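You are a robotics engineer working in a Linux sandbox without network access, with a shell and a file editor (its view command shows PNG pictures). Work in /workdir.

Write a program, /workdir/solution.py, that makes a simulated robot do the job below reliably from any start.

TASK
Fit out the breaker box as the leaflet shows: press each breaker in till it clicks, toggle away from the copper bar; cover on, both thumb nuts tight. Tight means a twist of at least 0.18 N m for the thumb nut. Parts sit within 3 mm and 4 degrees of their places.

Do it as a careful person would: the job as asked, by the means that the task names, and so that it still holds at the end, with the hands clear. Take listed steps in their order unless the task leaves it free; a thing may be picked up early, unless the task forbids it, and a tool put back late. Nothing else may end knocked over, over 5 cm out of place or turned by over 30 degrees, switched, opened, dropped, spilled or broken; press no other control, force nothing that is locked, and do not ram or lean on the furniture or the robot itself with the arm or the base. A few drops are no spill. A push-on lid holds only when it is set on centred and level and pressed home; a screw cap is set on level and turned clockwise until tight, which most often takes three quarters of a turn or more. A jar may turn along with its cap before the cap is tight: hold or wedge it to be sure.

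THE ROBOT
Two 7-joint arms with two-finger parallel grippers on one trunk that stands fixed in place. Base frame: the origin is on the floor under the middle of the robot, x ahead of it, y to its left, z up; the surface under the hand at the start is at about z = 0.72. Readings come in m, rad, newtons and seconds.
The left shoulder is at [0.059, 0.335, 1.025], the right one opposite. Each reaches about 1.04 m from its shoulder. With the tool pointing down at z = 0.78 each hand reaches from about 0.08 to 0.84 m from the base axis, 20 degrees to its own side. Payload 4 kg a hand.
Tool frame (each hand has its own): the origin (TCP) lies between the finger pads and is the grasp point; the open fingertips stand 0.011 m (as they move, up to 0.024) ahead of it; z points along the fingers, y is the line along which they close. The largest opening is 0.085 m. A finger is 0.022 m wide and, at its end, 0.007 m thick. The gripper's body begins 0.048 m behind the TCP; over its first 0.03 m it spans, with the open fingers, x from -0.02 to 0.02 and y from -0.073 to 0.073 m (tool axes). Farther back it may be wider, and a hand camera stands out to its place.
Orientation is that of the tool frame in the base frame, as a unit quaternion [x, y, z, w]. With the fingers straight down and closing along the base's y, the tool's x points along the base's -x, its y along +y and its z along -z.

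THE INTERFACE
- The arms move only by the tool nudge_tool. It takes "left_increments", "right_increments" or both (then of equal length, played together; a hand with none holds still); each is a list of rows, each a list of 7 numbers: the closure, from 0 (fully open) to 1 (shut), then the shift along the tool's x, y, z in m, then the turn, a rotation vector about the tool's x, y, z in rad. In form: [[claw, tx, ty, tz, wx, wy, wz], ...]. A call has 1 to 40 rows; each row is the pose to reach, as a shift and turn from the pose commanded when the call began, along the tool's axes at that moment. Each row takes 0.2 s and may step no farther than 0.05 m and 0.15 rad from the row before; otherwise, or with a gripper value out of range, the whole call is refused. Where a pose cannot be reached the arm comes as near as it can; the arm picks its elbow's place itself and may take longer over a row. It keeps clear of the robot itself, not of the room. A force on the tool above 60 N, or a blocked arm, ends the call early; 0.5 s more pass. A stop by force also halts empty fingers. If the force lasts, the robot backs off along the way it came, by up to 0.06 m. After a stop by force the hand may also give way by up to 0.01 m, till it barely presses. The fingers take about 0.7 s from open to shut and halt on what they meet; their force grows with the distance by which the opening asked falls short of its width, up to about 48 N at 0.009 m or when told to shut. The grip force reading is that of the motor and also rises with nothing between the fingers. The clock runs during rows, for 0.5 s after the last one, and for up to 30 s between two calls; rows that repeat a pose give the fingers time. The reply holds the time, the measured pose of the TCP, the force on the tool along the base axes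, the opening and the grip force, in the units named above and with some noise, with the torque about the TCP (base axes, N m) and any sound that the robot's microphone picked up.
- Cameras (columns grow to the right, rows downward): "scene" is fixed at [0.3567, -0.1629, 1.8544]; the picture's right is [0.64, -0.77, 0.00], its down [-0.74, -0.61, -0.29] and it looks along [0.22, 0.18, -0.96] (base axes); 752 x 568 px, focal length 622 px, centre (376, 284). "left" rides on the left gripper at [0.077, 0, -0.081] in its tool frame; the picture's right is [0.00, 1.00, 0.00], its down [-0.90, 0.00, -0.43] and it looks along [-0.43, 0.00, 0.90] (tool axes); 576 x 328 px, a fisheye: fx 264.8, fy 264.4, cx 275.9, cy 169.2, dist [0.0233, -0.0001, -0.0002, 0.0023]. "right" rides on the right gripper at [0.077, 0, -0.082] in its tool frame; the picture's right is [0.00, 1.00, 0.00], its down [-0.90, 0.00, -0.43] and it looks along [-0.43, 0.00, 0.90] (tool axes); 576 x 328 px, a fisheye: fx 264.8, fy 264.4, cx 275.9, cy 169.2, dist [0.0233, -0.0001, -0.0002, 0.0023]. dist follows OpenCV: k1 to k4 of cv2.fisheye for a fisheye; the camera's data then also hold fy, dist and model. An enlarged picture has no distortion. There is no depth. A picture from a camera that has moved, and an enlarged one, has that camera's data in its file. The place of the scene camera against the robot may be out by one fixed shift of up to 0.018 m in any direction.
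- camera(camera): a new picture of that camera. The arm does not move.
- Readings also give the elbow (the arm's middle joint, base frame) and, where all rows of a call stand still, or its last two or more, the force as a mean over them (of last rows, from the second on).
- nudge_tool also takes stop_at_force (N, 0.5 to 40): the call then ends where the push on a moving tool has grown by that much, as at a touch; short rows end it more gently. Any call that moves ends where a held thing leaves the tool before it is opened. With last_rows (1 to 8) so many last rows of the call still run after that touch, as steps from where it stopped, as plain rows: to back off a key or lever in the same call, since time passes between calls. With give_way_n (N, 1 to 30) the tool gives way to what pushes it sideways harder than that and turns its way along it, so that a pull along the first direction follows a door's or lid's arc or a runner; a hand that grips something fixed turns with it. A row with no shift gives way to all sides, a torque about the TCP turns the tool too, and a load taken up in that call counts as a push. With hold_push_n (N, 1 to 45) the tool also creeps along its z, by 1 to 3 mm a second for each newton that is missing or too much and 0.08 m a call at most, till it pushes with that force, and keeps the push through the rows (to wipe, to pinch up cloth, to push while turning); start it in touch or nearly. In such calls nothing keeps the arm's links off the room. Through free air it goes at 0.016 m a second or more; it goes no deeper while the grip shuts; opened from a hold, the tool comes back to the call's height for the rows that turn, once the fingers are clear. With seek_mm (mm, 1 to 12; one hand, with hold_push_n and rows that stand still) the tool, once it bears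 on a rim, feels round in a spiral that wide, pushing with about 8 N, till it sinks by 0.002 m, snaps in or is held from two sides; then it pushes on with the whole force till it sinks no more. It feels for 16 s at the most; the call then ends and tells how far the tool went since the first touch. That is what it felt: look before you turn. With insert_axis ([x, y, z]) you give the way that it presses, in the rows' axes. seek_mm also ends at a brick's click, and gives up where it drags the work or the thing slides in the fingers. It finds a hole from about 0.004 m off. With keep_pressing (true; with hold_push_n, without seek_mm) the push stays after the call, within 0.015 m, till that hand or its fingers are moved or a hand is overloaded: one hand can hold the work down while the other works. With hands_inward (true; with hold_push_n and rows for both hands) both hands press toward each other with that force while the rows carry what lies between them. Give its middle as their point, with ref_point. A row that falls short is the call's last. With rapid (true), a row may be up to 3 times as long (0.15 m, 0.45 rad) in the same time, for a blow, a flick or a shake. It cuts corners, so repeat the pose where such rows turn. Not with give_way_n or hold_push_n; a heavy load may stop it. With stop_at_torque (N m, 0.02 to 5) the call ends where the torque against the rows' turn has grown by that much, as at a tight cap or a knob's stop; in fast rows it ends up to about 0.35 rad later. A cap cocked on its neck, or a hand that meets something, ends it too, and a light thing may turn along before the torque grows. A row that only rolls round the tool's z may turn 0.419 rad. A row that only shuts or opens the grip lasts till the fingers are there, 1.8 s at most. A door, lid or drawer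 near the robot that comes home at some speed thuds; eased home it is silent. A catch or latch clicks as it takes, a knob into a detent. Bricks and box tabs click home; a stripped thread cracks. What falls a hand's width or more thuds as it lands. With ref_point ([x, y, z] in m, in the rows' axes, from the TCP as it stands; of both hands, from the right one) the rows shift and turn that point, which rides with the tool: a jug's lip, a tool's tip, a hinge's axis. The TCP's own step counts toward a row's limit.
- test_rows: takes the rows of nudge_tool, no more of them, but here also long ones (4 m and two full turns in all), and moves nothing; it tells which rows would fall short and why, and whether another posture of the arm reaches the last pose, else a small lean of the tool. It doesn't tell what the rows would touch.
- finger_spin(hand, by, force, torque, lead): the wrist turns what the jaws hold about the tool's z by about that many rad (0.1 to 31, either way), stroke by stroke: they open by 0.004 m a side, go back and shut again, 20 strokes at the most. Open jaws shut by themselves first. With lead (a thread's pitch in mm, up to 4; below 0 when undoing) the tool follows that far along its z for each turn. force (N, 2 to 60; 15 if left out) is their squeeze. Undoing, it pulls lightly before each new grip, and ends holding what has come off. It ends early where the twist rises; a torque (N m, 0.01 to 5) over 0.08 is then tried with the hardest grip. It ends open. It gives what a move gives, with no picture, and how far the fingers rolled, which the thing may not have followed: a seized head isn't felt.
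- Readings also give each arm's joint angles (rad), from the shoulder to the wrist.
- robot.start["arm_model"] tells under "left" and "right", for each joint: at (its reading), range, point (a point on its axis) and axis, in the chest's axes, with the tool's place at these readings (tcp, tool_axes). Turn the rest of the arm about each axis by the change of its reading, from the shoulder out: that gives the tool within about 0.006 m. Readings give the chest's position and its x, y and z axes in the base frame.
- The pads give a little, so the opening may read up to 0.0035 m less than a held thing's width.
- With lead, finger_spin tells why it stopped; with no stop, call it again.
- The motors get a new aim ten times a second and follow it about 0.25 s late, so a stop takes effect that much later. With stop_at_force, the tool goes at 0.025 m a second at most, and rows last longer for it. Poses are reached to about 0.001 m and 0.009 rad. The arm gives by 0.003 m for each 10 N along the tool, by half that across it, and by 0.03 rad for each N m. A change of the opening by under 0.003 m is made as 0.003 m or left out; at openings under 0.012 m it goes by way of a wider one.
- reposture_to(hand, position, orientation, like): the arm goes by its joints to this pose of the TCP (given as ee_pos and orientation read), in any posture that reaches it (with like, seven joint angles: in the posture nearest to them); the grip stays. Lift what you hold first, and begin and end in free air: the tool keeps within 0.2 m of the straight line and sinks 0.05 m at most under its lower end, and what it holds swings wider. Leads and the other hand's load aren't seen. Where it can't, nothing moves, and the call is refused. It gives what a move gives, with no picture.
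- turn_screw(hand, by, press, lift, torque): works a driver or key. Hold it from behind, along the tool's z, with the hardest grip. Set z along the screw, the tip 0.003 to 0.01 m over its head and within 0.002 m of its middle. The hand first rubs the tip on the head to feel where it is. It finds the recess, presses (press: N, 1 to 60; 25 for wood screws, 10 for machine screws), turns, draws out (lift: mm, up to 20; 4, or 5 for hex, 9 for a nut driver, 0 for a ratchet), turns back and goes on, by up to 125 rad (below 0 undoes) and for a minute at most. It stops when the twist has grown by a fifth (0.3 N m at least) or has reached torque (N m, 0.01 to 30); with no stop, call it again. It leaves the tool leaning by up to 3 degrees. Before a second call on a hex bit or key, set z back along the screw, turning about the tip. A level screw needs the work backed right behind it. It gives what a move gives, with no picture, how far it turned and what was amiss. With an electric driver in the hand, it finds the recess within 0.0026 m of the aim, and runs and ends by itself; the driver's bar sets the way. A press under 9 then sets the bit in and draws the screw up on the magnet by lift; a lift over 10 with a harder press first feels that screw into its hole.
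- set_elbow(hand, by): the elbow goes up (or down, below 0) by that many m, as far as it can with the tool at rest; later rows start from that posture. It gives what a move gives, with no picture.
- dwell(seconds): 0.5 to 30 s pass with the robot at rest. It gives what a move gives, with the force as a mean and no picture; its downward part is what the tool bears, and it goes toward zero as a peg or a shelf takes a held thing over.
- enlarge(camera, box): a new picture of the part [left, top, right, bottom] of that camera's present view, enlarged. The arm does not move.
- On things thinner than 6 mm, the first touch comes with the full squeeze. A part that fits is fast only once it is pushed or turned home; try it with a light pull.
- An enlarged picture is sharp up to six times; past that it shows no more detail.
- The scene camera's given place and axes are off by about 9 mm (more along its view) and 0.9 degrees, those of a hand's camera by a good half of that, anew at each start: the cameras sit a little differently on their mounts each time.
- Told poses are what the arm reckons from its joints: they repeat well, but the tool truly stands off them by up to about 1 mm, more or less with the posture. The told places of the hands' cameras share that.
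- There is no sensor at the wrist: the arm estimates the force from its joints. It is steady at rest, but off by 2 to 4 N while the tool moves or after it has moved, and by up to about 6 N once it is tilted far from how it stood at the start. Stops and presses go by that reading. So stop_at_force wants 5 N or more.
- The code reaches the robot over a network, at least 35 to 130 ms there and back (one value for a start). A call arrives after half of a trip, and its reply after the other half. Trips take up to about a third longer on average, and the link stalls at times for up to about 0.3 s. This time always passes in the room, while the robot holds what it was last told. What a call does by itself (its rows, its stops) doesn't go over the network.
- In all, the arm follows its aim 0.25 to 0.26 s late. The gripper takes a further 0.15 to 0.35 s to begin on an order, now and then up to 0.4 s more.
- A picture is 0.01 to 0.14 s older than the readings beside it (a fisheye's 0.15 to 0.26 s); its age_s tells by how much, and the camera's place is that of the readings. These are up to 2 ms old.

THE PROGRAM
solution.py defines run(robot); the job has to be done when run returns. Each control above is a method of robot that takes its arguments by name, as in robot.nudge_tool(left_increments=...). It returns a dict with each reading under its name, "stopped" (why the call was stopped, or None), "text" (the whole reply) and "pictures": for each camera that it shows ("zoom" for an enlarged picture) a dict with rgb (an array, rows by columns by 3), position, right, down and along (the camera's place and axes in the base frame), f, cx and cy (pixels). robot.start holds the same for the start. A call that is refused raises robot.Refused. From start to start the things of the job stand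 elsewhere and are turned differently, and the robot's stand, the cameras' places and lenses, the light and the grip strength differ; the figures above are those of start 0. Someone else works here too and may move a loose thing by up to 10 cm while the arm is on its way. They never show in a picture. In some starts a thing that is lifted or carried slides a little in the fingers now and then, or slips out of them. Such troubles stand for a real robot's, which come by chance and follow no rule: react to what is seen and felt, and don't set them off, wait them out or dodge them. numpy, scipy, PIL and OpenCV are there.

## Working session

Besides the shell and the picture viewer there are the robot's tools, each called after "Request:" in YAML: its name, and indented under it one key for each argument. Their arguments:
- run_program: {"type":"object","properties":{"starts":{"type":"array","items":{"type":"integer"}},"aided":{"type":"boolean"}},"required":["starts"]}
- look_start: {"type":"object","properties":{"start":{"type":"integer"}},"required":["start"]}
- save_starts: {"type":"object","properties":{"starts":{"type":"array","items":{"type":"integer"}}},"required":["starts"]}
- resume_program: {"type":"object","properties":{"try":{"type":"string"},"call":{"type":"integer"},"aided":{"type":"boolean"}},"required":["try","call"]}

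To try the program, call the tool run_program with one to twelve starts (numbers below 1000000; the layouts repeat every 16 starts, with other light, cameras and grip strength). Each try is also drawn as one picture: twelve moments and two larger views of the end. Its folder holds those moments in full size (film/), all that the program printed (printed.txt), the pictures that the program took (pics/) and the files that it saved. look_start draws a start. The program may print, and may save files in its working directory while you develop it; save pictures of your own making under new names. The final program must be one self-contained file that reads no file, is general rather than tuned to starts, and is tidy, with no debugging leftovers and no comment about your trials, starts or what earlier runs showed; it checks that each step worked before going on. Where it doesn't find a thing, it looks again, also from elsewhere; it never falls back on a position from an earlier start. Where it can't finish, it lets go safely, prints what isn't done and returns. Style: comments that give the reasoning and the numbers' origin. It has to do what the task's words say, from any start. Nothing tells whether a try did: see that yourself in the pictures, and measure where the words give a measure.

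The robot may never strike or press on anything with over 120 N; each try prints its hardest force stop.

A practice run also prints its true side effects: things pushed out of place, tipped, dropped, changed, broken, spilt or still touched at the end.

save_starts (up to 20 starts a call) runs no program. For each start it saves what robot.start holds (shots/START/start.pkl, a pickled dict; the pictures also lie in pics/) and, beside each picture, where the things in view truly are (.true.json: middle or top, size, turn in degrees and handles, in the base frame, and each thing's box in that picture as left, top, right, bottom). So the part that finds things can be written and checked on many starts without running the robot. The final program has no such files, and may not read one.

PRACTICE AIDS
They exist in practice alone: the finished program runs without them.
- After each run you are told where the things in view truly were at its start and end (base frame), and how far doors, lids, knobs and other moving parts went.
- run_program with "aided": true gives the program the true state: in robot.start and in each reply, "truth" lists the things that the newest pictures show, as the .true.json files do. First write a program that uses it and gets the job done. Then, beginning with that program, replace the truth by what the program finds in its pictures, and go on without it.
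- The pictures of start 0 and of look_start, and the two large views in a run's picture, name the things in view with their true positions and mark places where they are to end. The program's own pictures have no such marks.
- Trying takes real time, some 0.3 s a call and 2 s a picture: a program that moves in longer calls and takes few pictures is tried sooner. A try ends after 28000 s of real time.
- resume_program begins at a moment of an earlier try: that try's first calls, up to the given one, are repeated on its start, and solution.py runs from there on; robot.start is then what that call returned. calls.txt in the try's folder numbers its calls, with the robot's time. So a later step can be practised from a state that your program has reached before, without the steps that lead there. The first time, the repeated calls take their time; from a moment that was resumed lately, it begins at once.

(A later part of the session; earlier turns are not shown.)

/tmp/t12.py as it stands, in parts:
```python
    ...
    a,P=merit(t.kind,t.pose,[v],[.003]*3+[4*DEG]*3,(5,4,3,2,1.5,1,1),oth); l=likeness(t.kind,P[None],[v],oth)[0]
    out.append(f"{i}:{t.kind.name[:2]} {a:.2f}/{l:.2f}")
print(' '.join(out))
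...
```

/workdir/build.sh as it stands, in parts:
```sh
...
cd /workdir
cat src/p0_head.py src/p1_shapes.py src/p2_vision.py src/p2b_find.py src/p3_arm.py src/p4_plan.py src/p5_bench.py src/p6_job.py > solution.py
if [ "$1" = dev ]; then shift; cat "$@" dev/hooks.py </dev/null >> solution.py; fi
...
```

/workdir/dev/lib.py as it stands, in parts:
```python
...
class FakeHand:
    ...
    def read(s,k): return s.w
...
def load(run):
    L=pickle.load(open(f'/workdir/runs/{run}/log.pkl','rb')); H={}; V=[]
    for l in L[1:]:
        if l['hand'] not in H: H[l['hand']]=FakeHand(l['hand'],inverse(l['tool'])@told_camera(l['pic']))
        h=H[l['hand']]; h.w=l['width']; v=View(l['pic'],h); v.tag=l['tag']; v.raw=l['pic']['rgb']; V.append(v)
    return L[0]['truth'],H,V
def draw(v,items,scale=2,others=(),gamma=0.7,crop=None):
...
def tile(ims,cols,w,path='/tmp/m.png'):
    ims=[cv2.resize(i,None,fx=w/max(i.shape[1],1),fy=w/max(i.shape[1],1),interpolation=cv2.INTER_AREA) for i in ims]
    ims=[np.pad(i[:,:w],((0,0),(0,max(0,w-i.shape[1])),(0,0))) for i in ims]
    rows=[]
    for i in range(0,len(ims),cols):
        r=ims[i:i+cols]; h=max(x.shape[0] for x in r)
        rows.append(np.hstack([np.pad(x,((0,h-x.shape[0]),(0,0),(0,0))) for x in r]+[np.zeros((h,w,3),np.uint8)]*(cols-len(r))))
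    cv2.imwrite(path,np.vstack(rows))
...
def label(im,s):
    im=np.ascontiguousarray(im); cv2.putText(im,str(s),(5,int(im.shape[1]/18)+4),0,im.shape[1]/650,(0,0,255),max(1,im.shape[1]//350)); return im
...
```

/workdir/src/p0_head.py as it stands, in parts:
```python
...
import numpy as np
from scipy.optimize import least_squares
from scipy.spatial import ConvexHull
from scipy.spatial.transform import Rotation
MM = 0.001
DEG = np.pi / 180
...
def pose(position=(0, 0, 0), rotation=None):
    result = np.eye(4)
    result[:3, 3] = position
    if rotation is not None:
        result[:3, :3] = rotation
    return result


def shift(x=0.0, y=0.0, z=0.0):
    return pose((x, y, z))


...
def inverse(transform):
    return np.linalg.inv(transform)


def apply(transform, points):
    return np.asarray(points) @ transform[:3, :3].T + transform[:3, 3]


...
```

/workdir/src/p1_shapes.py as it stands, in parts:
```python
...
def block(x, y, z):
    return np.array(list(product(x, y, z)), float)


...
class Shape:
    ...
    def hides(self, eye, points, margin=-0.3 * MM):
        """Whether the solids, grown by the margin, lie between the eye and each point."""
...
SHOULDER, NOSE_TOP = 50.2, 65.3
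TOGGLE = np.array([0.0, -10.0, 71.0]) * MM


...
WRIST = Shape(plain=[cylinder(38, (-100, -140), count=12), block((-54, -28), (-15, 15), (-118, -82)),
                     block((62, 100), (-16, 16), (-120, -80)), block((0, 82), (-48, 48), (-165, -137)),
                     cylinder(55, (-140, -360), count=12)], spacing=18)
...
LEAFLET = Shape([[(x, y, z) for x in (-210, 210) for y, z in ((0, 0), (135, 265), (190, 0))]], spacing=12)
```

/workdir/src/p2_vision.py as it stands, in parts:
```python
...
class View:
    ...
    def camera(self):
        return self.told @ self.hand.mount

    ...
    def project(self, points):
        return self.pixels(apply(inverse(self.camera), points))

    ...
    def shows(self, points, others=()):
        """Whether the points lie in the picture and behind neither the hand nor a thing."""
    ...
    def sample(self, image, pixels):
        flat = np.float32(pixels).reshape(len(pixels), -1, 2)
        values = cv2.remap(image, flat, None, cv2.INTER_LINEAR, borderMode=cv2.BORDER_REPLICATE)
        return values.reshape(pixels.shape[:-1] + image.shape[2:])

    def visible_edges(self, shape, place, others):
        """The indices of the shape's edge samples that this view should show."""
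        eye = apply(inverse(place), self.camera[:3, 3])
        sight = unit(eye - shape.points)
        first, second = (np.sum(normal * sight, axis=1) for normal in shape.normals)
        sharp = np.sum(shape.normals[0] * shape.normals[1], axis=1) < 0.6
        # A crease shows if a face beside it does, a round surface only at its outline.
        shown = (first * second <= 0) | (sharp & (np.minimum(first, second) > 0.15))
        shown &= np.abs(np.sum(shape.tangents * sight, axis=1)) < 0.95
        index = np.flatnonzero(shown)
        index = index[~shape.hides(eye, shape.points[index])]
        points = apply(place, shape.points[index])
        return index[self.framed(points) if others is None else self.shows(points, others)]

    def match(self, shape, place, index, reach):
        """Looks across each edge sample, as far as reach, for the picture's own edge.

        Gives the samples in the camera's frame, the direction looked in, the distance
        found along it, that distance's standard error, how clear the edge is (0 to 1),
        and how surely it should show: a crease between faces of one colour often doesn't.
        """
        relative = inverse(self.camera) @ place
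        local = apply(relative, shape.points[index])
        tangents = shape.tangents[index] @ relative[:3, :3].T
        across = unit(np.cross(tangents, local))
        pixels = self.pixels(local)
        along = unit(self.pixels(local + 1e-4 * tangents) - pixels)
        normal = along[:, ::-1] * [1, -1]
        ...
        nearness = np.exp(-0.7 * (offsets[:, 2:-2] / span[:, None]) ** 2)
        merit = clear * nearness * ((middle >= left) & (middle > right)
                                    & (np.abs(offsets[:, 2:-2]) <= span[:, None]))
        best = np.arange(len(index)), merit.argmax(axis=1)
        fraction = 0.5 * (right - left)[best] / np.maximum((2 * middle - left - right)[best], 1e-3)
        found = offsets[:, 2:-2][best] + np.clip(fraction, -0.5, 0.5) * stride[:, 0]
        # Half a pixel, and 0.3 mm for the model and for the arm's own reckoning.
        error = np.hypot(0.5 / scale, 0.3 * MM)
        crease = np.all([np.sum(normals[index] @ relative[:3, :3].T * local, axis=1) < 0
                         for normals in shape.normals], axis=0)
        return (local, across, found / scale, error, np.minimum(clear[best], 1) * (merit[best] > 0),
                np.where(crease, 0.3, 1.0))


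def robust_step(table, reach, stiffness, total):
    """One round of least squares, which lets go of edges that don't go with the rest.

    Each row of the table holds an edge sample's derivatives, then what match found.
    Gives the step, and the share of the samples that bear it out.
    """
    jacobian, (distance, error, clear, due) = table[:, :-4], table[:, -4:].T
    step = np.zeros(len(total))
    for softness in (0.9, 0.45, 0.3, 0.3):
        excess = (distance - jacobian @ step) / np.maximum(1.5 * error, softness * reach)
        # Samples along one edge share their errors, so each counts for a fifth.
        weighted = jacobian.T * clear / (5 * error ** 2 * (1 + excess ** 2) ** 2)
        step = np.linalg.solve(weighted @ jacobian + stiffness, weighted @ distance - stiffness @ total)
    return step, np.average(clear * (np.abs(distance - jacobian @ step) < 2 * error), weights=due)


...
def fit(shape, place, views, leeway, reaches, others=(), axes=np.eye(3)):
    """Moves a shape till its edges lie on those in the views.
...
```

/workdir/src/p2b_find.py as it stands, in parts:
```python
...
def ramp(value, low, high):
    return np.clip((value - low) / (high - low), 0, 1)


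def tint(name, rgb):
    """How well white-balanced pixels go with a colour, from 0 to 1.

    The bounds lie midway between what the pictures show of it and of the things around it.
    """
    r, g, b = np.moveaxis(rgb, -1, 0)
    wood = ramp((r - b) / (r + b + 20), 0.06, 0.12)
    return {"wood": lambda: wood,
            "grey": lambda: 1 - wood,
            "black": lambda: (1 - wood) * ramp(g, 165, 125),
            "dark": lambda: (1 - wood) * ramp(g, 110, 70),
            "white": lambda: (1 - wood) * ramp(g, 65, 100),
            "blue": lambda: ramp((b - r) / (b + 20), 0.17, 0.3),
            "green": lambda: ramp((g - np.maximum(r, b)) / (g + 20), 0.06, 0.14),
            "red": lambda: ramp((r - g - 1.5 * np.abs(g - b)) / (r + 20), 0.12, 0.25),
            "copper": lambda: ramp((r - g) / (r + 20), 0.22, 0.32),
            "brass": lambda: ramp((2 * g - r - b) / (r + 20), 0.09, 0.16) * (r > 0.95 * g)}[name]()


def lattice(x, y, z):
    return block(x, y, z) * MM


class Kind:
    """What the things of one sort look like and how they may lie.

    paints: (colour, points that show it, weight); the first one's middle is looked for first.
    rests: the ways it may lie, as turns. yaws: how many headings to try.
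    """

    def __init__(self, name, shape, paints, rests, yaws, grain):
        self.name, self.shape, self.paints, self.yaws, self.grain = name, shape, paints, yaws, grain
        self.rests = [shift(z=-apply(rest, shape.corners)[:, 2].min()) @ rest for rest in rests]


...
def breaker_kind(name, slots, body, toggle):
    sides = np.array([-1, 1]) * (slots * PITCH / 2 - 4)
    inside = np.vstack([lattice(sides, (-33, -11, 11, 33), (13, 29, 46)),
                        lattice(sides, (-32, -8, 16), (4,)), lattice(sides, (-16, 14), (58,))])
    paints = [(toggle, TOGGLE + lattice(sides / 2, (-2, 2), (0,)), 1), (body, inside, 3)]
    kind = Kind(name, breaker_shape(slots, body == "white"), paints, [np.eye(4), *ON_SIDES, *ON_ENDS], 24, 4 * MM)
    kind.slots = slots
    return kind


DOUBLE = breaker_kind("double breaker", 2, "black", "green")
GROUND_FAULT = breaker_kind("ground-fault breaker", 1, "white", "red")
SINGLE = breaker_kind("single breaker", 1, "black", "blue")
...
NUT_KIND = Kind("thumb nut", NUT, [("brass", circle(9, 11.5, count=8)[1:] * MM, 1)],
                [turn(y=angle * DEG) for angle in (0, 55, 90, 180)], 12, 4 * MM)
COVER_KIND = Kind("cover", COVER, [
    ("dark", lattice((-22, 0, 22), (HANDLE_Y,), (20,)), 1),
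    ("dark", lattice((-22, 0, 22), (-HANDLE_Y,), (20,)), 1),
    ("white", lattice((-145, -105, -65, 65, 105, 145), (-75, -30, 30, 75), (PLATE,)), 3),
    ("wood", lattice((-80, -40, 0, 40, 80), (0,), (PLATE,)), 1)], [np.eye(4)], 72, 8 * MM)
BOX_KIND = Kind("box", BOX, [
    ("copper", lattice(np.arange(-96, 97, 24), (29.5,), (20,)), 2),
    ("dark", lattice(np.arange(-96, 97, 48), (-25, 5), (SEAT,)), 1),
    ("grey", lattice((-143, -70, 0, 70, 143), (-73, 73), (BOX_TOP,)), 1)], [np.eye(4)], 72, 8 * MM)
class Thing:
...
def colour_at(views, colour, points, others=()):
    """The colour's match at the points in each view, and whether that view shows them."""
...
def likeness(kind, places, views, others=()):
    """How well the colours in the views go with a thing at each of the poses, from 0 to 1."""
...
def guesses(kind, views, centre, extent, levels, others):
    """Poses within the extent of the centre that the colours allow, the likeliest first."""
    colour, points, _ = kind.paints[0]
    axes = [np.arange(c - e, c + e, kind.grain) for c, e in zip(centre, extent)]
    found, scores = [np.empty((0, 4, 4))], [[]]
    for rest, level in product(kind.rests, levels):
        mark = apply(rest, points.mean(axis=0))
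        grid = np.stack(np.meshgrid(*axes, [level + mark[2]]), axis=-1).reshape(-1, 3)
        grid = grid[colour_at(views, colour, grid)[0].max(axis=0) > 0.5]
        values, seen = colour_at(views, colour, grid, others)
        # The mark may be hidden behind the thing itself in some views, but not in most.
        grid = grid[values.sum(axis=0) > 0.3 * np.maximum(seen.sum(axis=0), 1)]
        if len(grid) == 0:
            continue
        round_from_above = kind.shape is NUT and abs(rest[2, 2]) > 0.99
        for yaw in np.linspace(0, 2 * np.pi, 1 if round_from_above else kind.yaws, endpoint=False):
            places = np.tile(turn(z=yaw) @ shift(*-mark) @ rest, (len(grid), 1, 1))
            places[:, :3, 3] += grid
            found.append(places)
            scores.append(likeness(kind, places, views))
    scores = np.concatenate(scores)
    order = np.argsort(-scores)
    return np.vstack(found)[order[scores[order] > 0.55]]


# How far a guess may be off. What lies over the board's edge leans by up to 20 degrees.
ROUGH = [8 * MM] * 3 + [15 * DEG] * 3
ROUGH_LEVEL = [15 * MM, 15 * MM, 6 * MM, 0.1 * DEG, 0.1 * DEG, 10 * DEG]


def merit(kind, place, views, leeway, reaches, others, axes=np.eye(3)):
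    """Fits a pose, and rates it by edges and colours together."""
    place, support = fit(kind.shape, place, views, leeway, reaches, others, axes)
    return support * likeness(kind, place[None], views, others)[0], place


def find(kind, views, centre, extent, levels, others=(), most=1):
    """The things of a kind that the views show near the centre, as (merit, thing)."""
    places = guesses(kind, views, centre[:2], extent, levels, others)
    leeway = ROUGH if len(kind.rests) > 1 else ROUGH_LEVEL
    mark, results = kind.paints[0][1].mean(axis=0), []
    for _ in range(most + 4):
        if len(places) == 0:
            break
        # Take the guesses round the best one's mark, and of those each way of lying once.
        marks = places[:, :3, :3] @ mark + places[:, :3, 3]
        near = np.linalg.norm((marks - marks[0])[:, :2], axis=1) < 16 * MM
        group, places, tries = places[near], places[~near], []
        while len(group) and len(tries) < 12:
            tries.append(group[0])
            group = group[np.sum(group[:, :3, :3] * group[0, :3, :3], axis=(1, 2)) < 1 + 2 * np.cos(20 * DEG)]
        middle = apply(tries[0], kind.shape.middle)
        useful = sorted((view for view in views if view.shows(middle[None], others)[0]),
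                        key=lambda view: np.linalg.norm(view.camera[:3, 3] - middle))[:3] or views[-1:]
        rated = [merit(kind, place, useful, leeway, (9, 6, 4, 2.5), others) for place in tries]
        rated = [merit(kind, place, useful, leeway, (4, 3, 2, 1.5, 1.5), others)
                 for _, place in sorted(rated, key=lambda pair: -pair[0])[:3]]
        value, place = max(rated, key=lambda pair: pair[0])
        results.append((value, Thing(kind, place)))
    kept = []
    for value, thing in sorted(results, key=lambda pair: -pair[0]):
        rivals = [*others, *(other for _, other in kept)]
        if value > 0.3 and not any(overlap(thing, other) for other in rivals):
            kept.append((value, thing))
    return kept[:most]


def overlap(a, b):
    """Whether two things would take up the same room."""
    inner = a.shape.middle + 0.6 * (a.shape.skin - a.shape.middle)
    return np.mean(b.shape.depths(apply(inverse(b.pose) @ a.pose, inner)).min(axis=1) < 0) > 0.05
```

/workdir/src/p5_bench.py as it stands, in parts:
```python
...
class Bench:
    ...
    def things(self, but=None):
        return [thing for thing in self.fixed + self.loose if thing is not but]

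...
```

```bash
cd /workdir && for f in 6 7 8; do echo "== $f"; head -c 1500 /tmp/t$f.py; done; grep -n "heard" runs/009_start0/log.txt | cut -c1-200 | head -8; grep -o "'heard': [^}]*" runs/009_start0/log.txt | sort | uniq -c
```

```text
== 6
exec(open('/workdir/dev/lib.py').read())
M=pickle.load(open('/tmp/mounts.pkl','rb'))
ims=[]
for s in range(8):
    truth,H,V=load(f'008_start{s}')
    for n,h in H.items():
        h.mount,B=M[s,n]; vs=[v for v in V if v.hand is h and v.tag=='box']
        def med(pts):
            P=apply(B,np.array(pts)*MM); return np.median(np.vstack([v.sample(v.rgb,v.project(P))[v.shows(P,[T(BOX,B)])] for v in vs]),0)
        tab=med(block((-140,-120,120,140),(-9,9),(66,))); fl=med(block(np.arange(-130,131,20),(55,65),(3,))); cu=med(block(np.arange(-90,91,20),(30,),(20.5,))); wd=med(block(np.arange(-130,131,20),(-95,-105),(1,))); tb=med(block(np.arange(-130,131,20),(-140,-160),(-12,)))
        w=lambda c:round(float((c[0]-c[2])/(c[0]+c[2]+20)),3)
        print(s,n[0],tab.round(),tab[[0,2]]/tab[1],fl[[0,2]]/fl[1],cu.round(),wd.round(),tb.round(),w(tab),w(fl),w(wd),w(tb),w(cu))
        if s in(3,1) and n=='right':
            for v in V:
                if v.tag=='cover': ims.append(v.raw[250:420,200:400])
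== 7
exec(open('/workdir/dev/lib.py').read())
M=pickle.load(open('/tmp/mounts.pkl','rb'))
ims=[]
for s in map(int,sys.argv[1:]):
    truth,H,V=load(f'008_start{s}')
    for n,h in H.items():
        h.mount,B=M[s,n]; vs=[v for v in V if v.hand is h and v.tag=='box']
        P=apply(B,lattice((-140,-120,120,140),(-9,9),(66,))); c=np.median(np.vstack([v.sample(v.rgb,v.project(P))[v.shows(P)] for v in vs]),0); h.balance=np.float32(c.mean()/c)
    box=Thing(BOX_KIND,B); leaf=Thing(None,B@shift(0.04,0.21,-.012),LEAFLET)
    vs=[v for v in V if v.tag in('survey',)]; things=[]
    for kind,most in ((BOX_KIND,1),(COVER_KIND,1),(DOUBLE,1),(GROUND_FAULT,2),(SINGLE,4),(NUT_KIND,2)):
        t=time.time(); r=find(kind,vs,B[:2,3]+[.03,0],(.27,.6),[box,leaf] if kind is not BOX_KIND else [],most=most+1,levels=(.735,) if len(kind.rests)==1 else (.727,)); t=time.time()-t
        o=[]
        for val,th in r:
            tr=min((x for x in truth if kind.name.split()[0] in x['name'] and 'board' not in x['name']),key=lambda x:np.linalg.norm(x['centre']-th.middle))
            o.append(f"{val:.2f}:{np.round((th.middle-tr['centre'])*1e3).astype(int)}{np.degrees(np.arccos(th.pose[2,2]))-tr['tilt']:+.0f}"); things.append(th)
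        print(s,kind.name[:6],f'{t:.1f}s',*o)
    ims+= [draw(v,[(t.shape,t.pose) for t in things+[leaf]],2) for v in (V[5],V[12])]
tile(ims[:4],2,780)
== 8
exec(open('/workdir/dev/lib.py').read())
L=logs('009_start0'); ims=[]
for i,(a,b,c,d) in ((42,(110,470,160,420)),(41,(130,460,200,400)),(17,(140,450,150,440)),(36,(125,435,200,410)),(46,(60,520,100,480)),(45,(130,450,170,440))):
    v=logview(L[i]); im=(255*(v.raw[c:d,a:b,::-1]/255.)**(0.55 if i in(17,46,45) else 1.3)).astype(np.uint8); ims.append(cv2.resize(im,None,fx=3,fy=3,interpolation=cv2.INTER_CUBIC))
tile(ims,2,760)
84:  179.4 #95 nudge_ r {'hold_push_n': 22} p [594.9   6.9 819.2] F [-7.2 -2.3 19.3] w 40.0 {'heard': 'snap'} 
123:  268.4 #141 nudge_ r {'hold_push_n': 30} p [595.  -31.8 819.9] F [-10.1  -4.5  29.3] w 40.0 {'heard': 'snap'} 
155:  346.2 #179 nudge_ r {'hold_push_n': 22} p [595.2 -56.8 819.2] F [-7.  -0.5 20.5] w 40.0 {'heard': 'snap'} 
198:  449.7 #234 nudge_ r {'hold_push_n': 30} p [595.4 -82.4 819.2] F [-8.7 -3.7 27.8] w 40.0 {'heard': 'snap'} 
241:  555.7 #288 nudge_ r {'hold_push_n': 30} p [ 595.2 -107.3  819.6] F [-10.   -1.5  27.7] w 40.0 {'heard': 'snap'} 
283:  660.0 #339 nudge_ r {'hold_push_n': 22} p [ 595.5 -132.4  820. ] F [-7.   0.5 20.7] w 40.0 {'heard': 'snap'} 
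490: 1142.3 #614 nudge_ r {'hold_push_n': 22} p [ 595.5 -158.3  820.1] F [-6.2 -0.2 20.4] w 40.0 {'heard': 'snap'} 
      7 'heard': 'snap'
```

```bash
cd /workdir && python3 - <<'E'
p='src/p0_head.py'; s=open(p).read()
s=s.replace("from scipy.optimize import least_squares\n","")
open(p,'w').write(s)

p='src/p1_shapes.py'; s=open(p).read()
s=s.replace("block((62, 100), (-16, 16), (-120, -80)), block((0, 82), (-48, 48), (-165, -137)),","block((60, 105), (-20, 20), (-120, -75)), block((0, 86), (-50, 50), (-165, -134)),")
open(p,'w').write(s)

p='src/p2b_find.py'; s=open(p).read()
a=s.index("# How far a guess may be off."); b=s.index("def overlap")
s=s[:a]+'''# How far a guess may be off. What lies over the board's edge leans by up to 20 degrees.
ROUGH = [8 * MM] * 3 + [15 * DEG] * 3
ROUGH_LEVEL = [15 * MM, 15 * MM, 6 * MM, 0.1 * DEG, 0.1 * DEG, 10 * DEG]
SURE = 0.6                                 # true fits rate 0.7 to 1, false ones under 0.5


def merit(kind, place, views, leeway, reaches, others):
    """Fits a pose, and rates it by its edges.

    The colours only have to go along, as a thing hides up to a third of its own paints.
    """
    place, support = fit(kind.shape, place, views, leeway, reaches, others)
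    return support * ramp(likeness(kind, place[None], views, others)[0], 0.2, 0.65), place


def best_views(views, point, others):
    """The three nearest views that show a point."""
    return sorted((view for view in views if view.shows(point[None], others)[0]),
                  key=lambda view: np.linalg.norm(view.camera[:3, 3] - point))[:3] or views[-1:]


def find(kind, views, centre, extent, levels, others=(), most=1):
    """The things of a kind that the views show near the centre, as (merit, thing)."""
    places = guesses(kind, views, centre[:2], extent, levels, others)
    leeway = ROUGH_LEVEL if kind is BOX_KIND else ROUGH
    mark, results = kind.paints[0][1].mean(axis=0), []
    for _ in range(most + 5):
        if len(places) == 0:
            break
        # Take the guesses round the best one's mark, and of those each way of lying once.
        marks = places[:, :3, :3] @ mark + places[:, :3, 3]
        near = np.linalg.norm((marks - marks[0])[:, :2], axis=1) < 16 * MM
        group, places, tries = places[near], places[~near], []
        while len(group) and len(tries) < kind.tries:
            tries.append(group[0])
            group = group[np.sum(group[:, :3, :3] * group[0, :3, :3], axis=(1, 2)) < 1 + 2 * np.cos(20 * DEG)]
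        useful = best_views(views, apply(tries[0], kind.shape.middle), others)
        rated = [merit(kind, place, useful, leeway, (9, 6, 4, 2.5), others) for place in tries]
        rated = [merit(kind, place, useful, leeway, (4, 3, 2, 1.5, 1.5), others)
                 for _, place in sorted(rated, key=lambda pair: -pair[0])[:4]]
        value, place = max(rated, key=lambda pair: pair[0])
        results.append((value, Thing(kind, place)))
    kept = []
    for value, thing in sorted(results, key=lambda pair: -pair[0]):
        rivals = [*others, *(other for _, other in kept)]
        if value > SURE and not any(overlap(thing, other) for other in rivals):
            kept.append((value, thing))
    return kept[:most]


'''+s[b:]
s=s.replace('''    rests: the ways it may lie, as turns. yaws: how many headings to try.
    """

    def __init__(self, name, shape, paints, rests, yaws, grain):
        self.name, self.shape, self.paints, self.yaws, self.grain = name, shape, paints, yaws, grain
''','''    rests: the ways it may lie, as turns. yaws, grain: how many headings to guess, and how far
    apart. tries: how many of the guesses at one spot to fit.
    """

    def __init__(self, name, shape, paints, rests, yaws, grain, tries=12):
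        self.name, self.shape, self.paints = name, shape, paints
        self.yaws, self.grain, self.tries = yaws, grain, tries
''')
s=s.replace("for angle in (0, 55, 90, 180)], 12, 4 * MM)","for angle in (0, 55, 90, 180)], 12, 4 * MM, tries=26)")
open(p,'w').write(s)
E
cat > /tmp/t7.py <<'E'
exec(open('/workdir/dev/lib.py').read())
SURE=0.3
M=pickle.load(open('/tmp/mounts.pkl','rb'))
for s in map(int,sys.argv[1:]):
    truth,H,V=load(f'008_start{s}')
    for n,h in H.items():
        h.mount,B=M[s,n]; vs=[v for v in V if v.hand is h and v.tag=='box']
        P=apply(B,lattice((-140,-120,120,140),(-9,9),(66,))); c=np.median(np.vstack([v.sample(v.rgb,v.project(P))[v.shows(P)] for v in vs]),0); h.balance=np.float32(c.mean()/c)
    box=Thing(BOX_KIND,B); leaf=Thing(None,B@shift(0.04,0.21,-.012),LEAFLET)
    vs=[v for v in V if v.tag in('survey',)]; things=[]; line=[]
    for kind,most in ((COVER_KIND,1),(DOUBLE,1),(GROUND_FAULT,2),(SINGLE,4),(NUT_KIND,2)):
        t=time.time(); r=find(kind,vs,B[:2,3]+[.03,0],(.27,.6),(.735,) if len(kind.rests)==1 else (.727,),[box,leaf],most=most+1); t=time.time()-t
        o=[]
        for val,th in r:
            tr=min((x for x in truth if kind.name.split()[0] in x['name'] and 'board' not in x['name']),key=lambda x:np.linalg.norm(x['centre']-th.middle))
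            o.append(f"{val:.2f}:{np.linalg.norm(th.middle-tr['centre'])*1e3:.0f}{np.degrees(np.arccos(th.pose[2,2]))-tr['tilt']:+.0f}"); things.append(th)
        line+=[kind.name[:3].upper(),f'{t:.0f}s',*o]
    print(s,*line)
E
nproc; for s in 0 1 2 3 4 5 6 7; do OMP_NUM_THREADS=1 python3 /tmp/t7.py $s & done; wait
```

```text
2
7 COV 20s 0.95:1+0 0.95:1+0 DOU 1s GRO 9s 0.78:5+1 SIN 2s 0.94:1-1 THU 1s
3 COV 14s 0.98:1+0 0.98:1+0 DOU 3s 0.41:7+14 GRO 8s 0.78:1+1 0.75:1-1 SIN 11s 0.95:1-2 0.93:1-2 0.89:1-0 0.80:1+0 THU 1s 0.90:6-4
4 COV 19s 0.98:1+0 0.98:1+0 DOU 2s GRO 9s 0.83:1-0 0.75:4+1 0.32:51-14 SIN 12s 0.90:1-1 0.83:2+1 0.75:7+2 THU 2s 0.97:1+2
0 COV 15s 0.99:0+0 0.99:0+0 DOU 8s 0.84:1+0 GRO 10s 0.87:2-1 0.75:1+1 0.31:67+7 SIN 9s 0.94:1-1 0.93:2-1 0.87:1-1 0.85:1+2 THU 2s 0.96:2+3
5 COV 17s 0.98:1+0 0.98:1+0 DOU 6s 0.82:2+0 GRO 8s 0.69:1+2 0.57:2+2 SIN 12s 0.88:1-2 0.83:1+0 0.77:1+0 0.76:1-0 THU 2s 1.00:2+2 0.88:1+7
6 COV 20s 0.98:0+0 0.98:0+0 DOU 6s 0.85:2+1 GRO 7s 0.80:1-1 0.76:2+1 SIN 9s 0.93:1-1 0.89:2-1 0.88:1+1 0.79:2+1 THU 3s 0.94:1+4
2 COV 18s 0.99:1+0 0.99:1+0 DOU 2s 0.38:8+6 GRO 13s 0.69:2+2 0.67:2-1 0.34:79+9 SIN 9s 0.91:2-1 0.87:2+0 0.81:2-0 0.75:2+1 THU 2s 1.00:2+3 0.86:2+2 0.38:694+95
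1 COV 21s 0.97:1+0 0.97:1+0 DOU 15s 0.65:9-2 0.53:90+8 GRO 5s 0.72:7+1 0.41:24+5 0.33:33+13 SIN 5s 0.92:1-2 0.89:3-1 0.89:2-3 0.80:3-1 THU 1s 0.90:2+2 0.90:3+4 0.32:22+161
```

```bash
cd /workdir && cat > /tmp/t13.py <<'E'
exec(open('/workdir/dev/lib.py').read())
SURE=0.2
M=pickle.load(open('/tmp/mounts.pkl','rb')); ims=[]
for s in (1,2,3,4):
    truth,H,V=load(f'008_start{s}')
    for n,h in H.items():
        h.mount,B=M[s,n]; vs=[v for v in V if v.hand is h and v.tag=='box']
        P=apply(B,lattice((-140,-120,120,140),(-9,9),(66,))); c=np.median(np.vstack([v.sample(v.rgb,v.project(P))[v.shows(P)] for v in vs]),0); h.balance=np.float32(c.mean()/c)
    box=Thing(BOX_KIND,B); leaf=Thing(None,B@shift(0.04,0.21,-.012),LEAFLET)
    vs=[v for v in V if v.tag in('survey',)]
    tr=[t for t in truth if t['name']=='double breaker'][0]; c=np.array(tr['centre']); print(s,tr['centre'],tr['tilt'],tr['foot_top_z'])
    g=guesses(DOUBLE,vs,c[:2],(.1,.1),[.727],[box,leaf]); print(' guesses',len(g))
    r=find(DOUBLE,vs,c,(.1,.1),[.727],[box,leaf])
    for v in best_views(vs,c,[box,leaf])[:3]:
        im=draw(v,[(t.shape,t.pose) for _,t in r],3); p=(v.project(c)*3).astype(int); im=np.pad(im,((200,200),(200,200),(0,0)))[p[1]:p[1]+400,p[0]:p[0]+400]; ims.append(label(im,f"{s} {r[0][0] if r else 0:.2f}"))
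tile(ims,4,380)
E
python3 /tmp/t13.py
```

```text
1 [0.829, 0.3, 0.751] 77 [0.718, 0.784]
 guesses 3638
2 [0.749, 0.408, 0.751] 97 [0.717, 0.785]
 guesses 8
3 [0.759, 0.465, 0.757] 90 [0.732, 0.782]
 guesses 32
4 [0.488, 0.417, 0.757] 90 [0.732, 0.782]
 guesses 0
```

View /tmp/m.png

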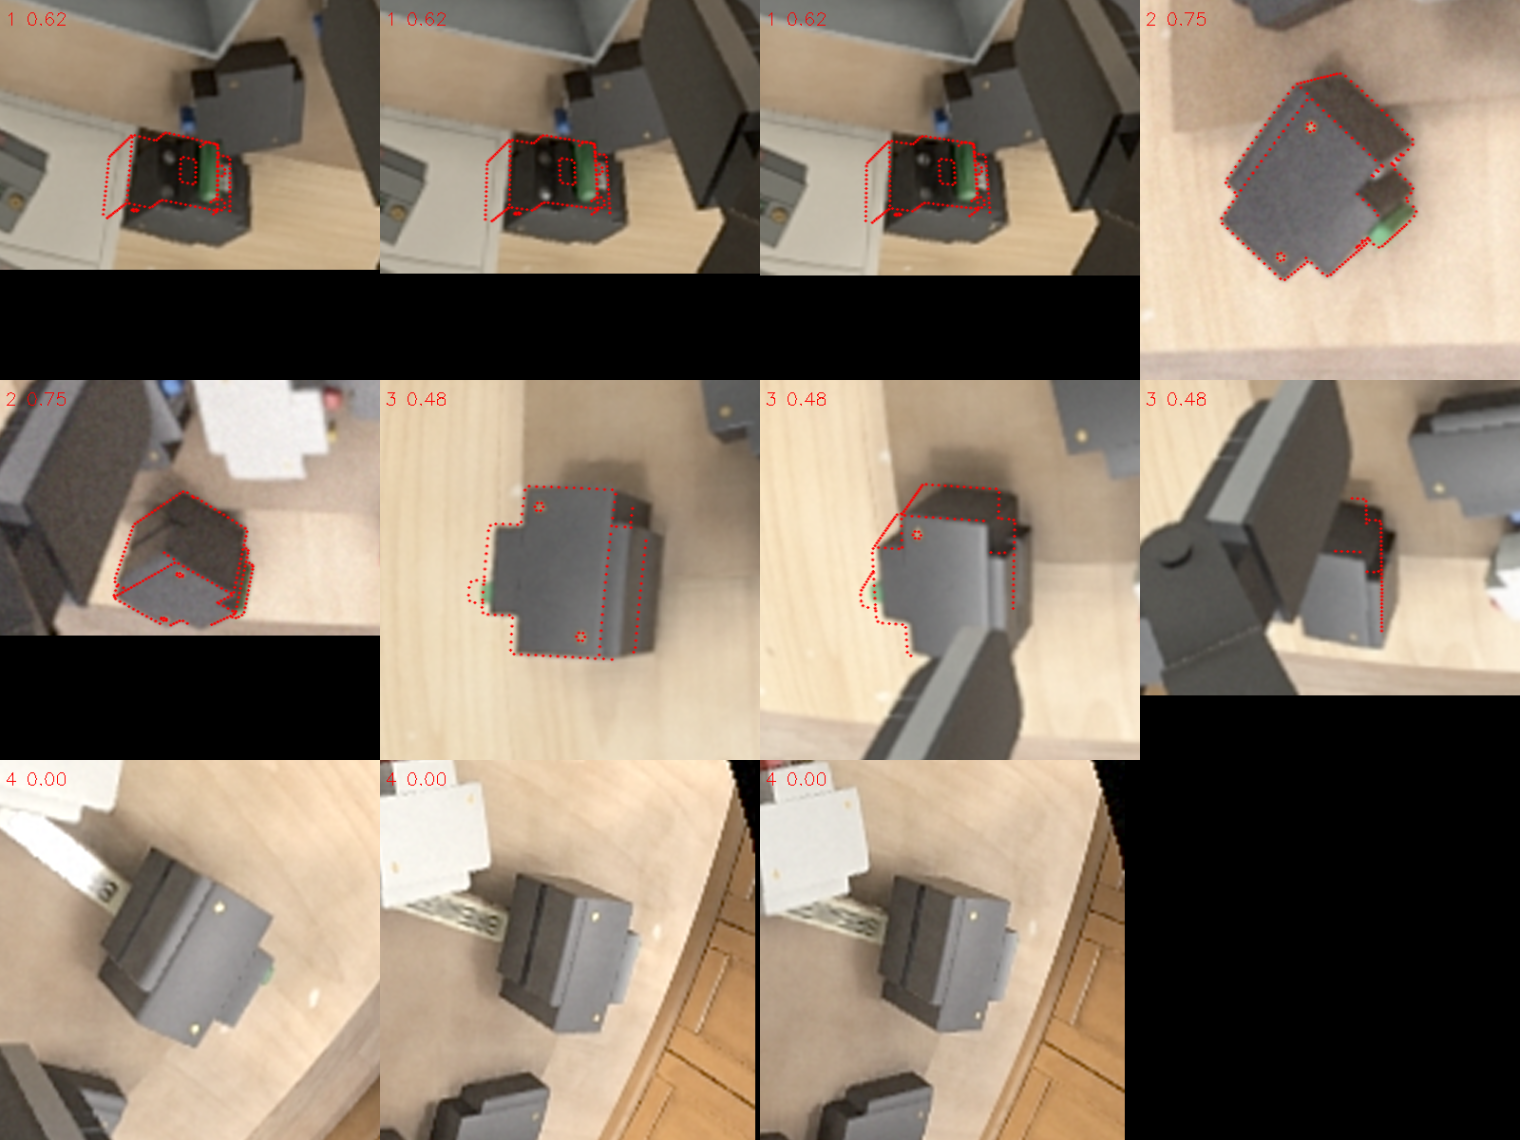

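```bash
cd /workdir && python3 - <<'E'
p='src/p2b_find.py'; s=open(p).read()
s=s.replace('''    paints = [(toggle, TOGGLE + lattice(sides / 2, (-2, 2), (0,)), 1), (body, inside, 3)]''','''    paints = [(toggle, lattice(sides - np.sign(sides) * 3.5, (-12, -8), (72,)), 1), (body, inside, 3)]''')
s=s.replace('''        mark = apply(rest, points.mean(axis=0))
''','''        # The mark is the first paint's uppermost part, which the thing itself is least apt to hide.
        marks = apply(rest, points)
        mark = marks[marks[:, 2] > marks[:, 2].max() - 5 * MM].mean(axis=0)
''')
s=s.replace("paints: (colour, points that show it, weight); the first one's middle is looked for first.","paints: (colour, points that show it, weight); the first one is looked for first.")
s=s.replace("grid = grid[values.sum(axis=0) > 0.3 * np.maximum(seen.sum(axis=0), 1)]","grid = grid[values.sum(axis=0) > 0.24 * np.maximum(seen.sum(axis=0), 1)]")
s=s.replace("# The mark may be hidden behind the thing itself in some views, but not in most.","# Even so, it may show in no more than a quarter of the views.")
open(p,'w').write(s)
p='src/p1_shapes.py'; s=open(p).read()
s=s.replace("TOGGLE = np.array([0.0, -10.0, 71.0]) * MM\n","")
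open(p,'w').write(s)
E
for s in 0 2 3 4 5 6; do OMP_NUM_THREADS=1 python3 /tmp/t7.py $s & done; wait
```

```text
3 COV 10s 0.98:1+0 0.98:1+0 DOU 2s 0.95:2-1 GRO 5s 0.78:1+0 0.52:7-11 SIN 7s 0.95:1-2 0.93:1-2 0.89:1-0 0.80:1+0 THU 1s 0.90:6-4
6 COV 11s 0.98:0+0 0.98:0+0 DOU 3s 0.84:2+1 GRO 5s 0.80:1-1 0.76:2+1 SIN 8s 0.93:1-1 0.88:2-1 0.88:1+1 0.79:2+1 THU 3s 0.93:2+4
2 COV 10s 0.99:1+0 0.99:1+0 DOU 1s GRO 7s 0.69:2+2 0.67:2-1 0.36:79+10 SIN 8s 0.91:2-1 0.87:2+0 0.81:2-0 0.75:2+1 THU 2s 1.00:2+3 0.86:2+2
4 COV 13s 0.98:1+0 0.98:1+0 DOU 1s GRO 5s 0.82:1-0 0.75:4+1 SIN 8s 0.90:1-2 0.83:2+1 0.74:6+2 THU 2s 0.87:1+1
5 COV 13s 0.98:1+0 0.98:1+0 DOU 3s 0.82:2+0 GRO 5s 0.69:1+2 0.57:2+2 SIN 8s 0.89:1-2 0.83:1+0 0.77:1+0 0.77:1-0 THU 2s 1.00:2+2 0.88:1+5
0 COV 11s 0.99:0+0 0.99:0+0 DOU 5s 0.84:1+0 GRO 7s 0.87:2-1 0.75:1+1 SIN 6s 0.94:1-1 0.94:2-1 0.87:1-1 0.85:1+2 0.54:432-81 THU 1s 0.96:2+3
```

```bash
cd /workdir && cat > /tmp/t14.py <<'E'
exec(open('/workdir/dev/lib.py').read())
SURE=0.2
M=pickle.load(open('/tmp/mounts.pkl','rb')); ims=[]
for s,kind,nm in ((2,DOUBLE,'double breaker'),(3,GROUND_FAULT,'ground-fault breaker'),(5,GROUND_FAULT,'ground-fault breaker')):
    truth,H,V=load(f'008_start{s}')
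    for n,h in H.items():
        h.mount,B=M[s,n]; vs=[v for v in V if v.hand is h and v.tag=='box']
        P=apply(B,lattice((-140,-120,120,140),(-9,9),(66,))); c=np.median(np.vstack([v.sample(v.rgb,v.project(P))[v.shows(P)] for v in vs]),0); h.balance=np.float32(c.mean()/c)
    box=Thing(BOX_KIND,B); leaf=Thing(None,B@shift(0.04,0.21,-.012),LEAFLET)
    vs=[v for v in V if v.tag in('survey',)]
    for tr in [t for t in truth if t['name']==nm]:
        c=np.array(tr['centre']); g=guesses(kind,vs,c[:2],(.06,.06),[.727],[box,leaf]); r=find(kind,vs,c,(.06,.06),[.727],[box,leaf])
        print(s,c,tr['tilt'],len(g),[round(a,2) for a,_ in r])
        for _,t in r:
            for col,pts,w in kind.paints:
                val,seen=colour_at(vs,col,apply(t.pose,pts)); k=seen.sum(1)>0; print('   ',col,(val.sum(1)/np.maximum(seen.sum(1),1))[k])
            bv=best_views(vs,c,[box,leaf]); print('    per view',[round(fit(t.shape,t.pose,[v],[1e-4]*6,(1.5,),[box,leaf])[1],2) for v in bv])
            for v in bv[:2]:
                im=draw(v,[(t.shape,t.pose)],3,gamma=1); p=(v.project(c)*3).astype(int); im=np.pad(im,((150,150),(150,150),(0,0)))[p[1]:p[1]+300,p[0]:p[0]+300]; ims.append(label(im,s))
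tile(ims,5,300)
E
python3 /tmp/t14.py
```

```text
2 [0.75 0.41 0.75] 97 3 [np.float64(0.23)]
    green [0.04 0.31 0.5 ]
    black [0.56 0.36 0.67]
    per view [np.float64(0.28), np.float64(0.35)]
3 [0.63 0.48 0.74] 95 83 [np.float64(0.75)]
    red [0.   0.38 1.  ]
    white [0.92 0.98 1.  ]
    per view [np.float64(0.9), np.float64(0.71), np.float64(0.69)]
3 [0.66 0.23 0.74] 90 261 [np.float64(0.79)]
    red [0.39 1.   1.  ]
    white [0.85 0.98 1.  ]
    per view [np.float64(0.81), np.float64(0.79), np.float64(0.74)]
5 [0.52 0.29 0.74] 90 223 [np.float64(0.57)]
    red [0.87 1.   1.  ]
    white [0.9  0.97 1.  ]
    per view [np.float64(0.58), np.float64(0.6), np.float64(0.54)]
5 [0.79 0.21 0.74] 90 291 [np.float64(0.69)]
    red [1. 1.]
    white [0.88 0.94]
    per view [np.float64(0.71), np.float64(0.67)]
```

View /tmp/m.png

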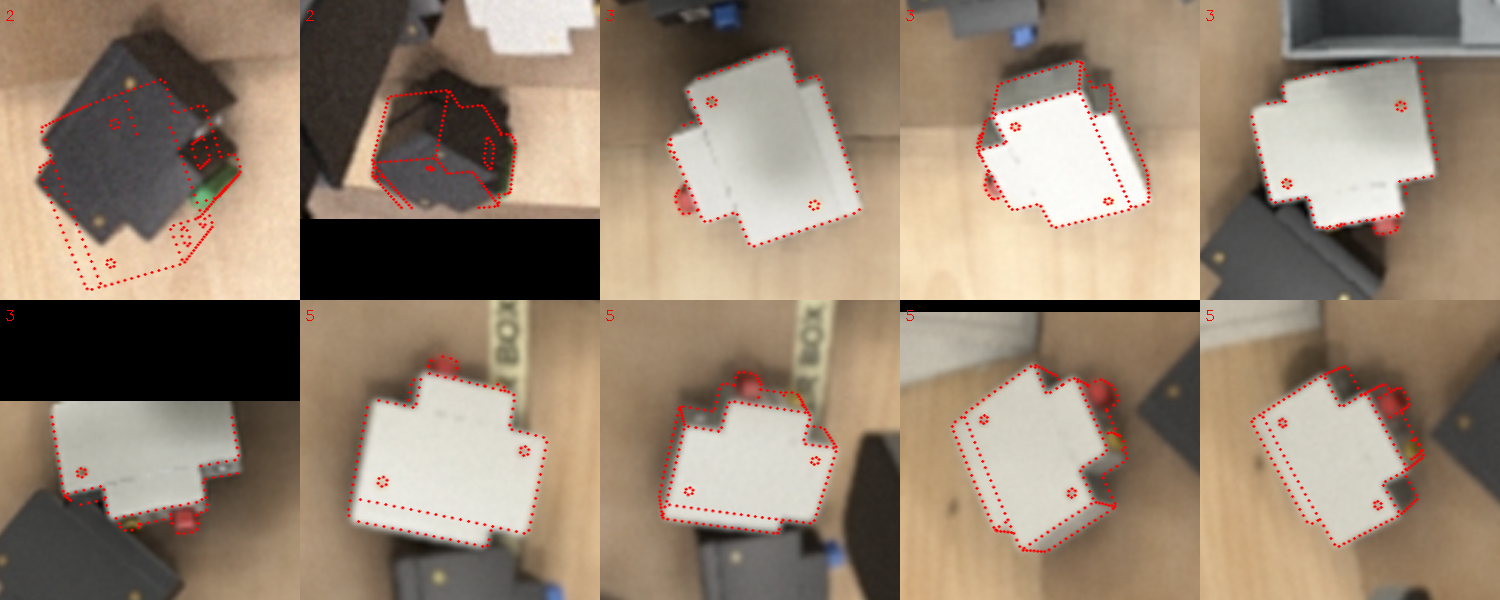

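```bash
cd /workdir && python3 - <<'E'
p='src/p2_vision.py'; s=open(p).read()
a=s.index("        crease = np.all("); b=s.index("def robust_step")
s=s[:a]+'''        eye = apply(inverse(place), self.camera[:3, 3])
        inner = shape.hides(eye, 2 * shape.points[index] - eye)
        return (local, across, found / scale, error, np.minimum(clear[best], 1) * (merit[best] > 0),
                np.where(inner, 0.3, 1.0))


'''+s[b:]
s=s.replace("and how surely it should show: a crease between faces of one colour often doesn't.","and how surely it should show: one with the thing itself behind it often doesn't.")
open(p,'w').write(s)
p='src/p2b_find.py'; s=open(p).read()
s=s.replace('''"black": lambda: (1 - wood) * ramp(g, 165, 125),''','''"black": lambda: np.maximum((1 - wood) * ramp(g, 165, 125), ramp(g, 75, 55)),''')
open(p,'w').write(s)
E
for s in 2 3 5 6; do OMP_NUM_THREADS=1 python3 /tmp/t7.py $s & done; wait; sed -i 's/a,P=merit(k,v.tool@e\[.hold.\],\[v\],\(.*\),(),v.tool\[:3,:3\]);/P,a=fit(k.shape,v.tool@e["hold"],[v],\1,(),v.tool[:3,:3]);/; s/{a:.2f}\/{l:.2f}/{a:.2f}/' /tmp/t12.py; python3 /tmp/t12.py
```

```text
3 COV 6s 0.99:1+0 0.99:1+0 DOU 2s 0.95:2-1 GRO 3s 0.78:1+0 0.56:7-11 SIN 6s 0.94:1-2 0.90:2-0 0.90:1-0 0.79:1+0 THU 1s 0.93:6-4
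6 COV 9s 0.98:0+0 0.98:0+0 DOU 3s 0.88:2+1 GRO 4s 0.84:2+1 0.81:1-1 0.31:94+10 SIN 5s 0.94:1-1 0.92:2-1 0.91:1+1 0.84:1-1 0.41:41+5 THU 1s 0.91:1+2
2 COV 8s 0.99:1+0 0.99:1+0 DOU 2s 0.86:2+0 GRO 5s 0.75:2+2 0.74:2-1 0.36:79+10 SIN 6s 0.94:2-1 0.92:2+0 0.85:2-0 0.83:2+1 THU 1s 1.00:2+3 0.85:2+2
5 COV 8s 0.98:1+0 0.98:1+0 DOU 5s 0.87:2+0 GRO 3s 0.74:1+2 0.62:2+2 SIN 5s 0.92:1-2 0.85:1+0 0.83:1-0 0.82:1+0 THU 1s 1.00:2+2 0.85:1+5
(94, 95) [(np.float64(0.86), array([341.5, 117.5, 756.3]), 1)] 2.2
(94,) [(np.float64(1.0), array([341.8, 117.3, 757.1]), 2)] 0.8
(95,) [(np.float64(0.96), array([343.1, 119.6, 758.2]), 1)] 1.3
(177, 178) [(np.float64(0.87), array([343.3, 118.5, 758.3]), 1)] 0.8
(176,) [(np.float64(0.98), array([345. , 117.9, 760. ]), 0)] 1.2
(194, 195) [(np.float64(0.99), array([371.4, 125.3, 728.4]), 1)] 0.4
pick ratings
17:do 0.90 21:do 0.36 32:do 0.83 36:gr 0.92 41:gr 0.91 45:si 0.96 48:si 0.89 52:si 0.86 55:si 0.96 58:si 0.89 62:gr 0.90 65:gr 0.94 68:gr 0.90 72:si 0.89 75:si 0.96 78:si 0.92 82:si 0.92 89:si 0.86 92:si 0.94 176:si 0.25 179:si 0.88 183:si 0.90 188:co 0.94 191:th 0.95 196:th 0.96
hold ratings
18:do 0.97 19:do 0.70 20:do 0.73 33:do 0.96 34:do 0.82 35:do 0.87 37:gr 1.00 38:gr 0.36 39:gr 0.92 40:gr 0.82 42:gr 0.88 43:gr 0.90 44:gr 0.94 46:si 0.99 47:si 0.99 49:si 0.98 50:si 0.90 51:si 0.96 53:si 0.96 54:si 0.95 56:si 0.97 57:si 0.95 59:si 0.98 60:si 0.78 61:si 0.92 63:gr 0.88 64:gr 0.93 66:gr 0.96 67:gr 0.94 69:gr 0.80 70:gr 0.90 71:gr 0.92 73:si 0.95 74:si 0.91 76:si 1.00 77:si 0.98 79:si 0.98 80:si 0.88 81:si 0.94 83:si 0.83 84:si 0.40 85:si 0.52 86:si 0.90 90:si 0.93 91:si 0.92 93:si 0.91 180:si 0.98 181:si 0.48 182:si 0.98 184:si 0.98 185:si 0.90 186:si 0.94 189:co 0.88 190:co 0.98 192:th 1.00 193:th 0.99 197:th 0.98 198:th 0.98 199:th 0.97 200:th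 0.97
```

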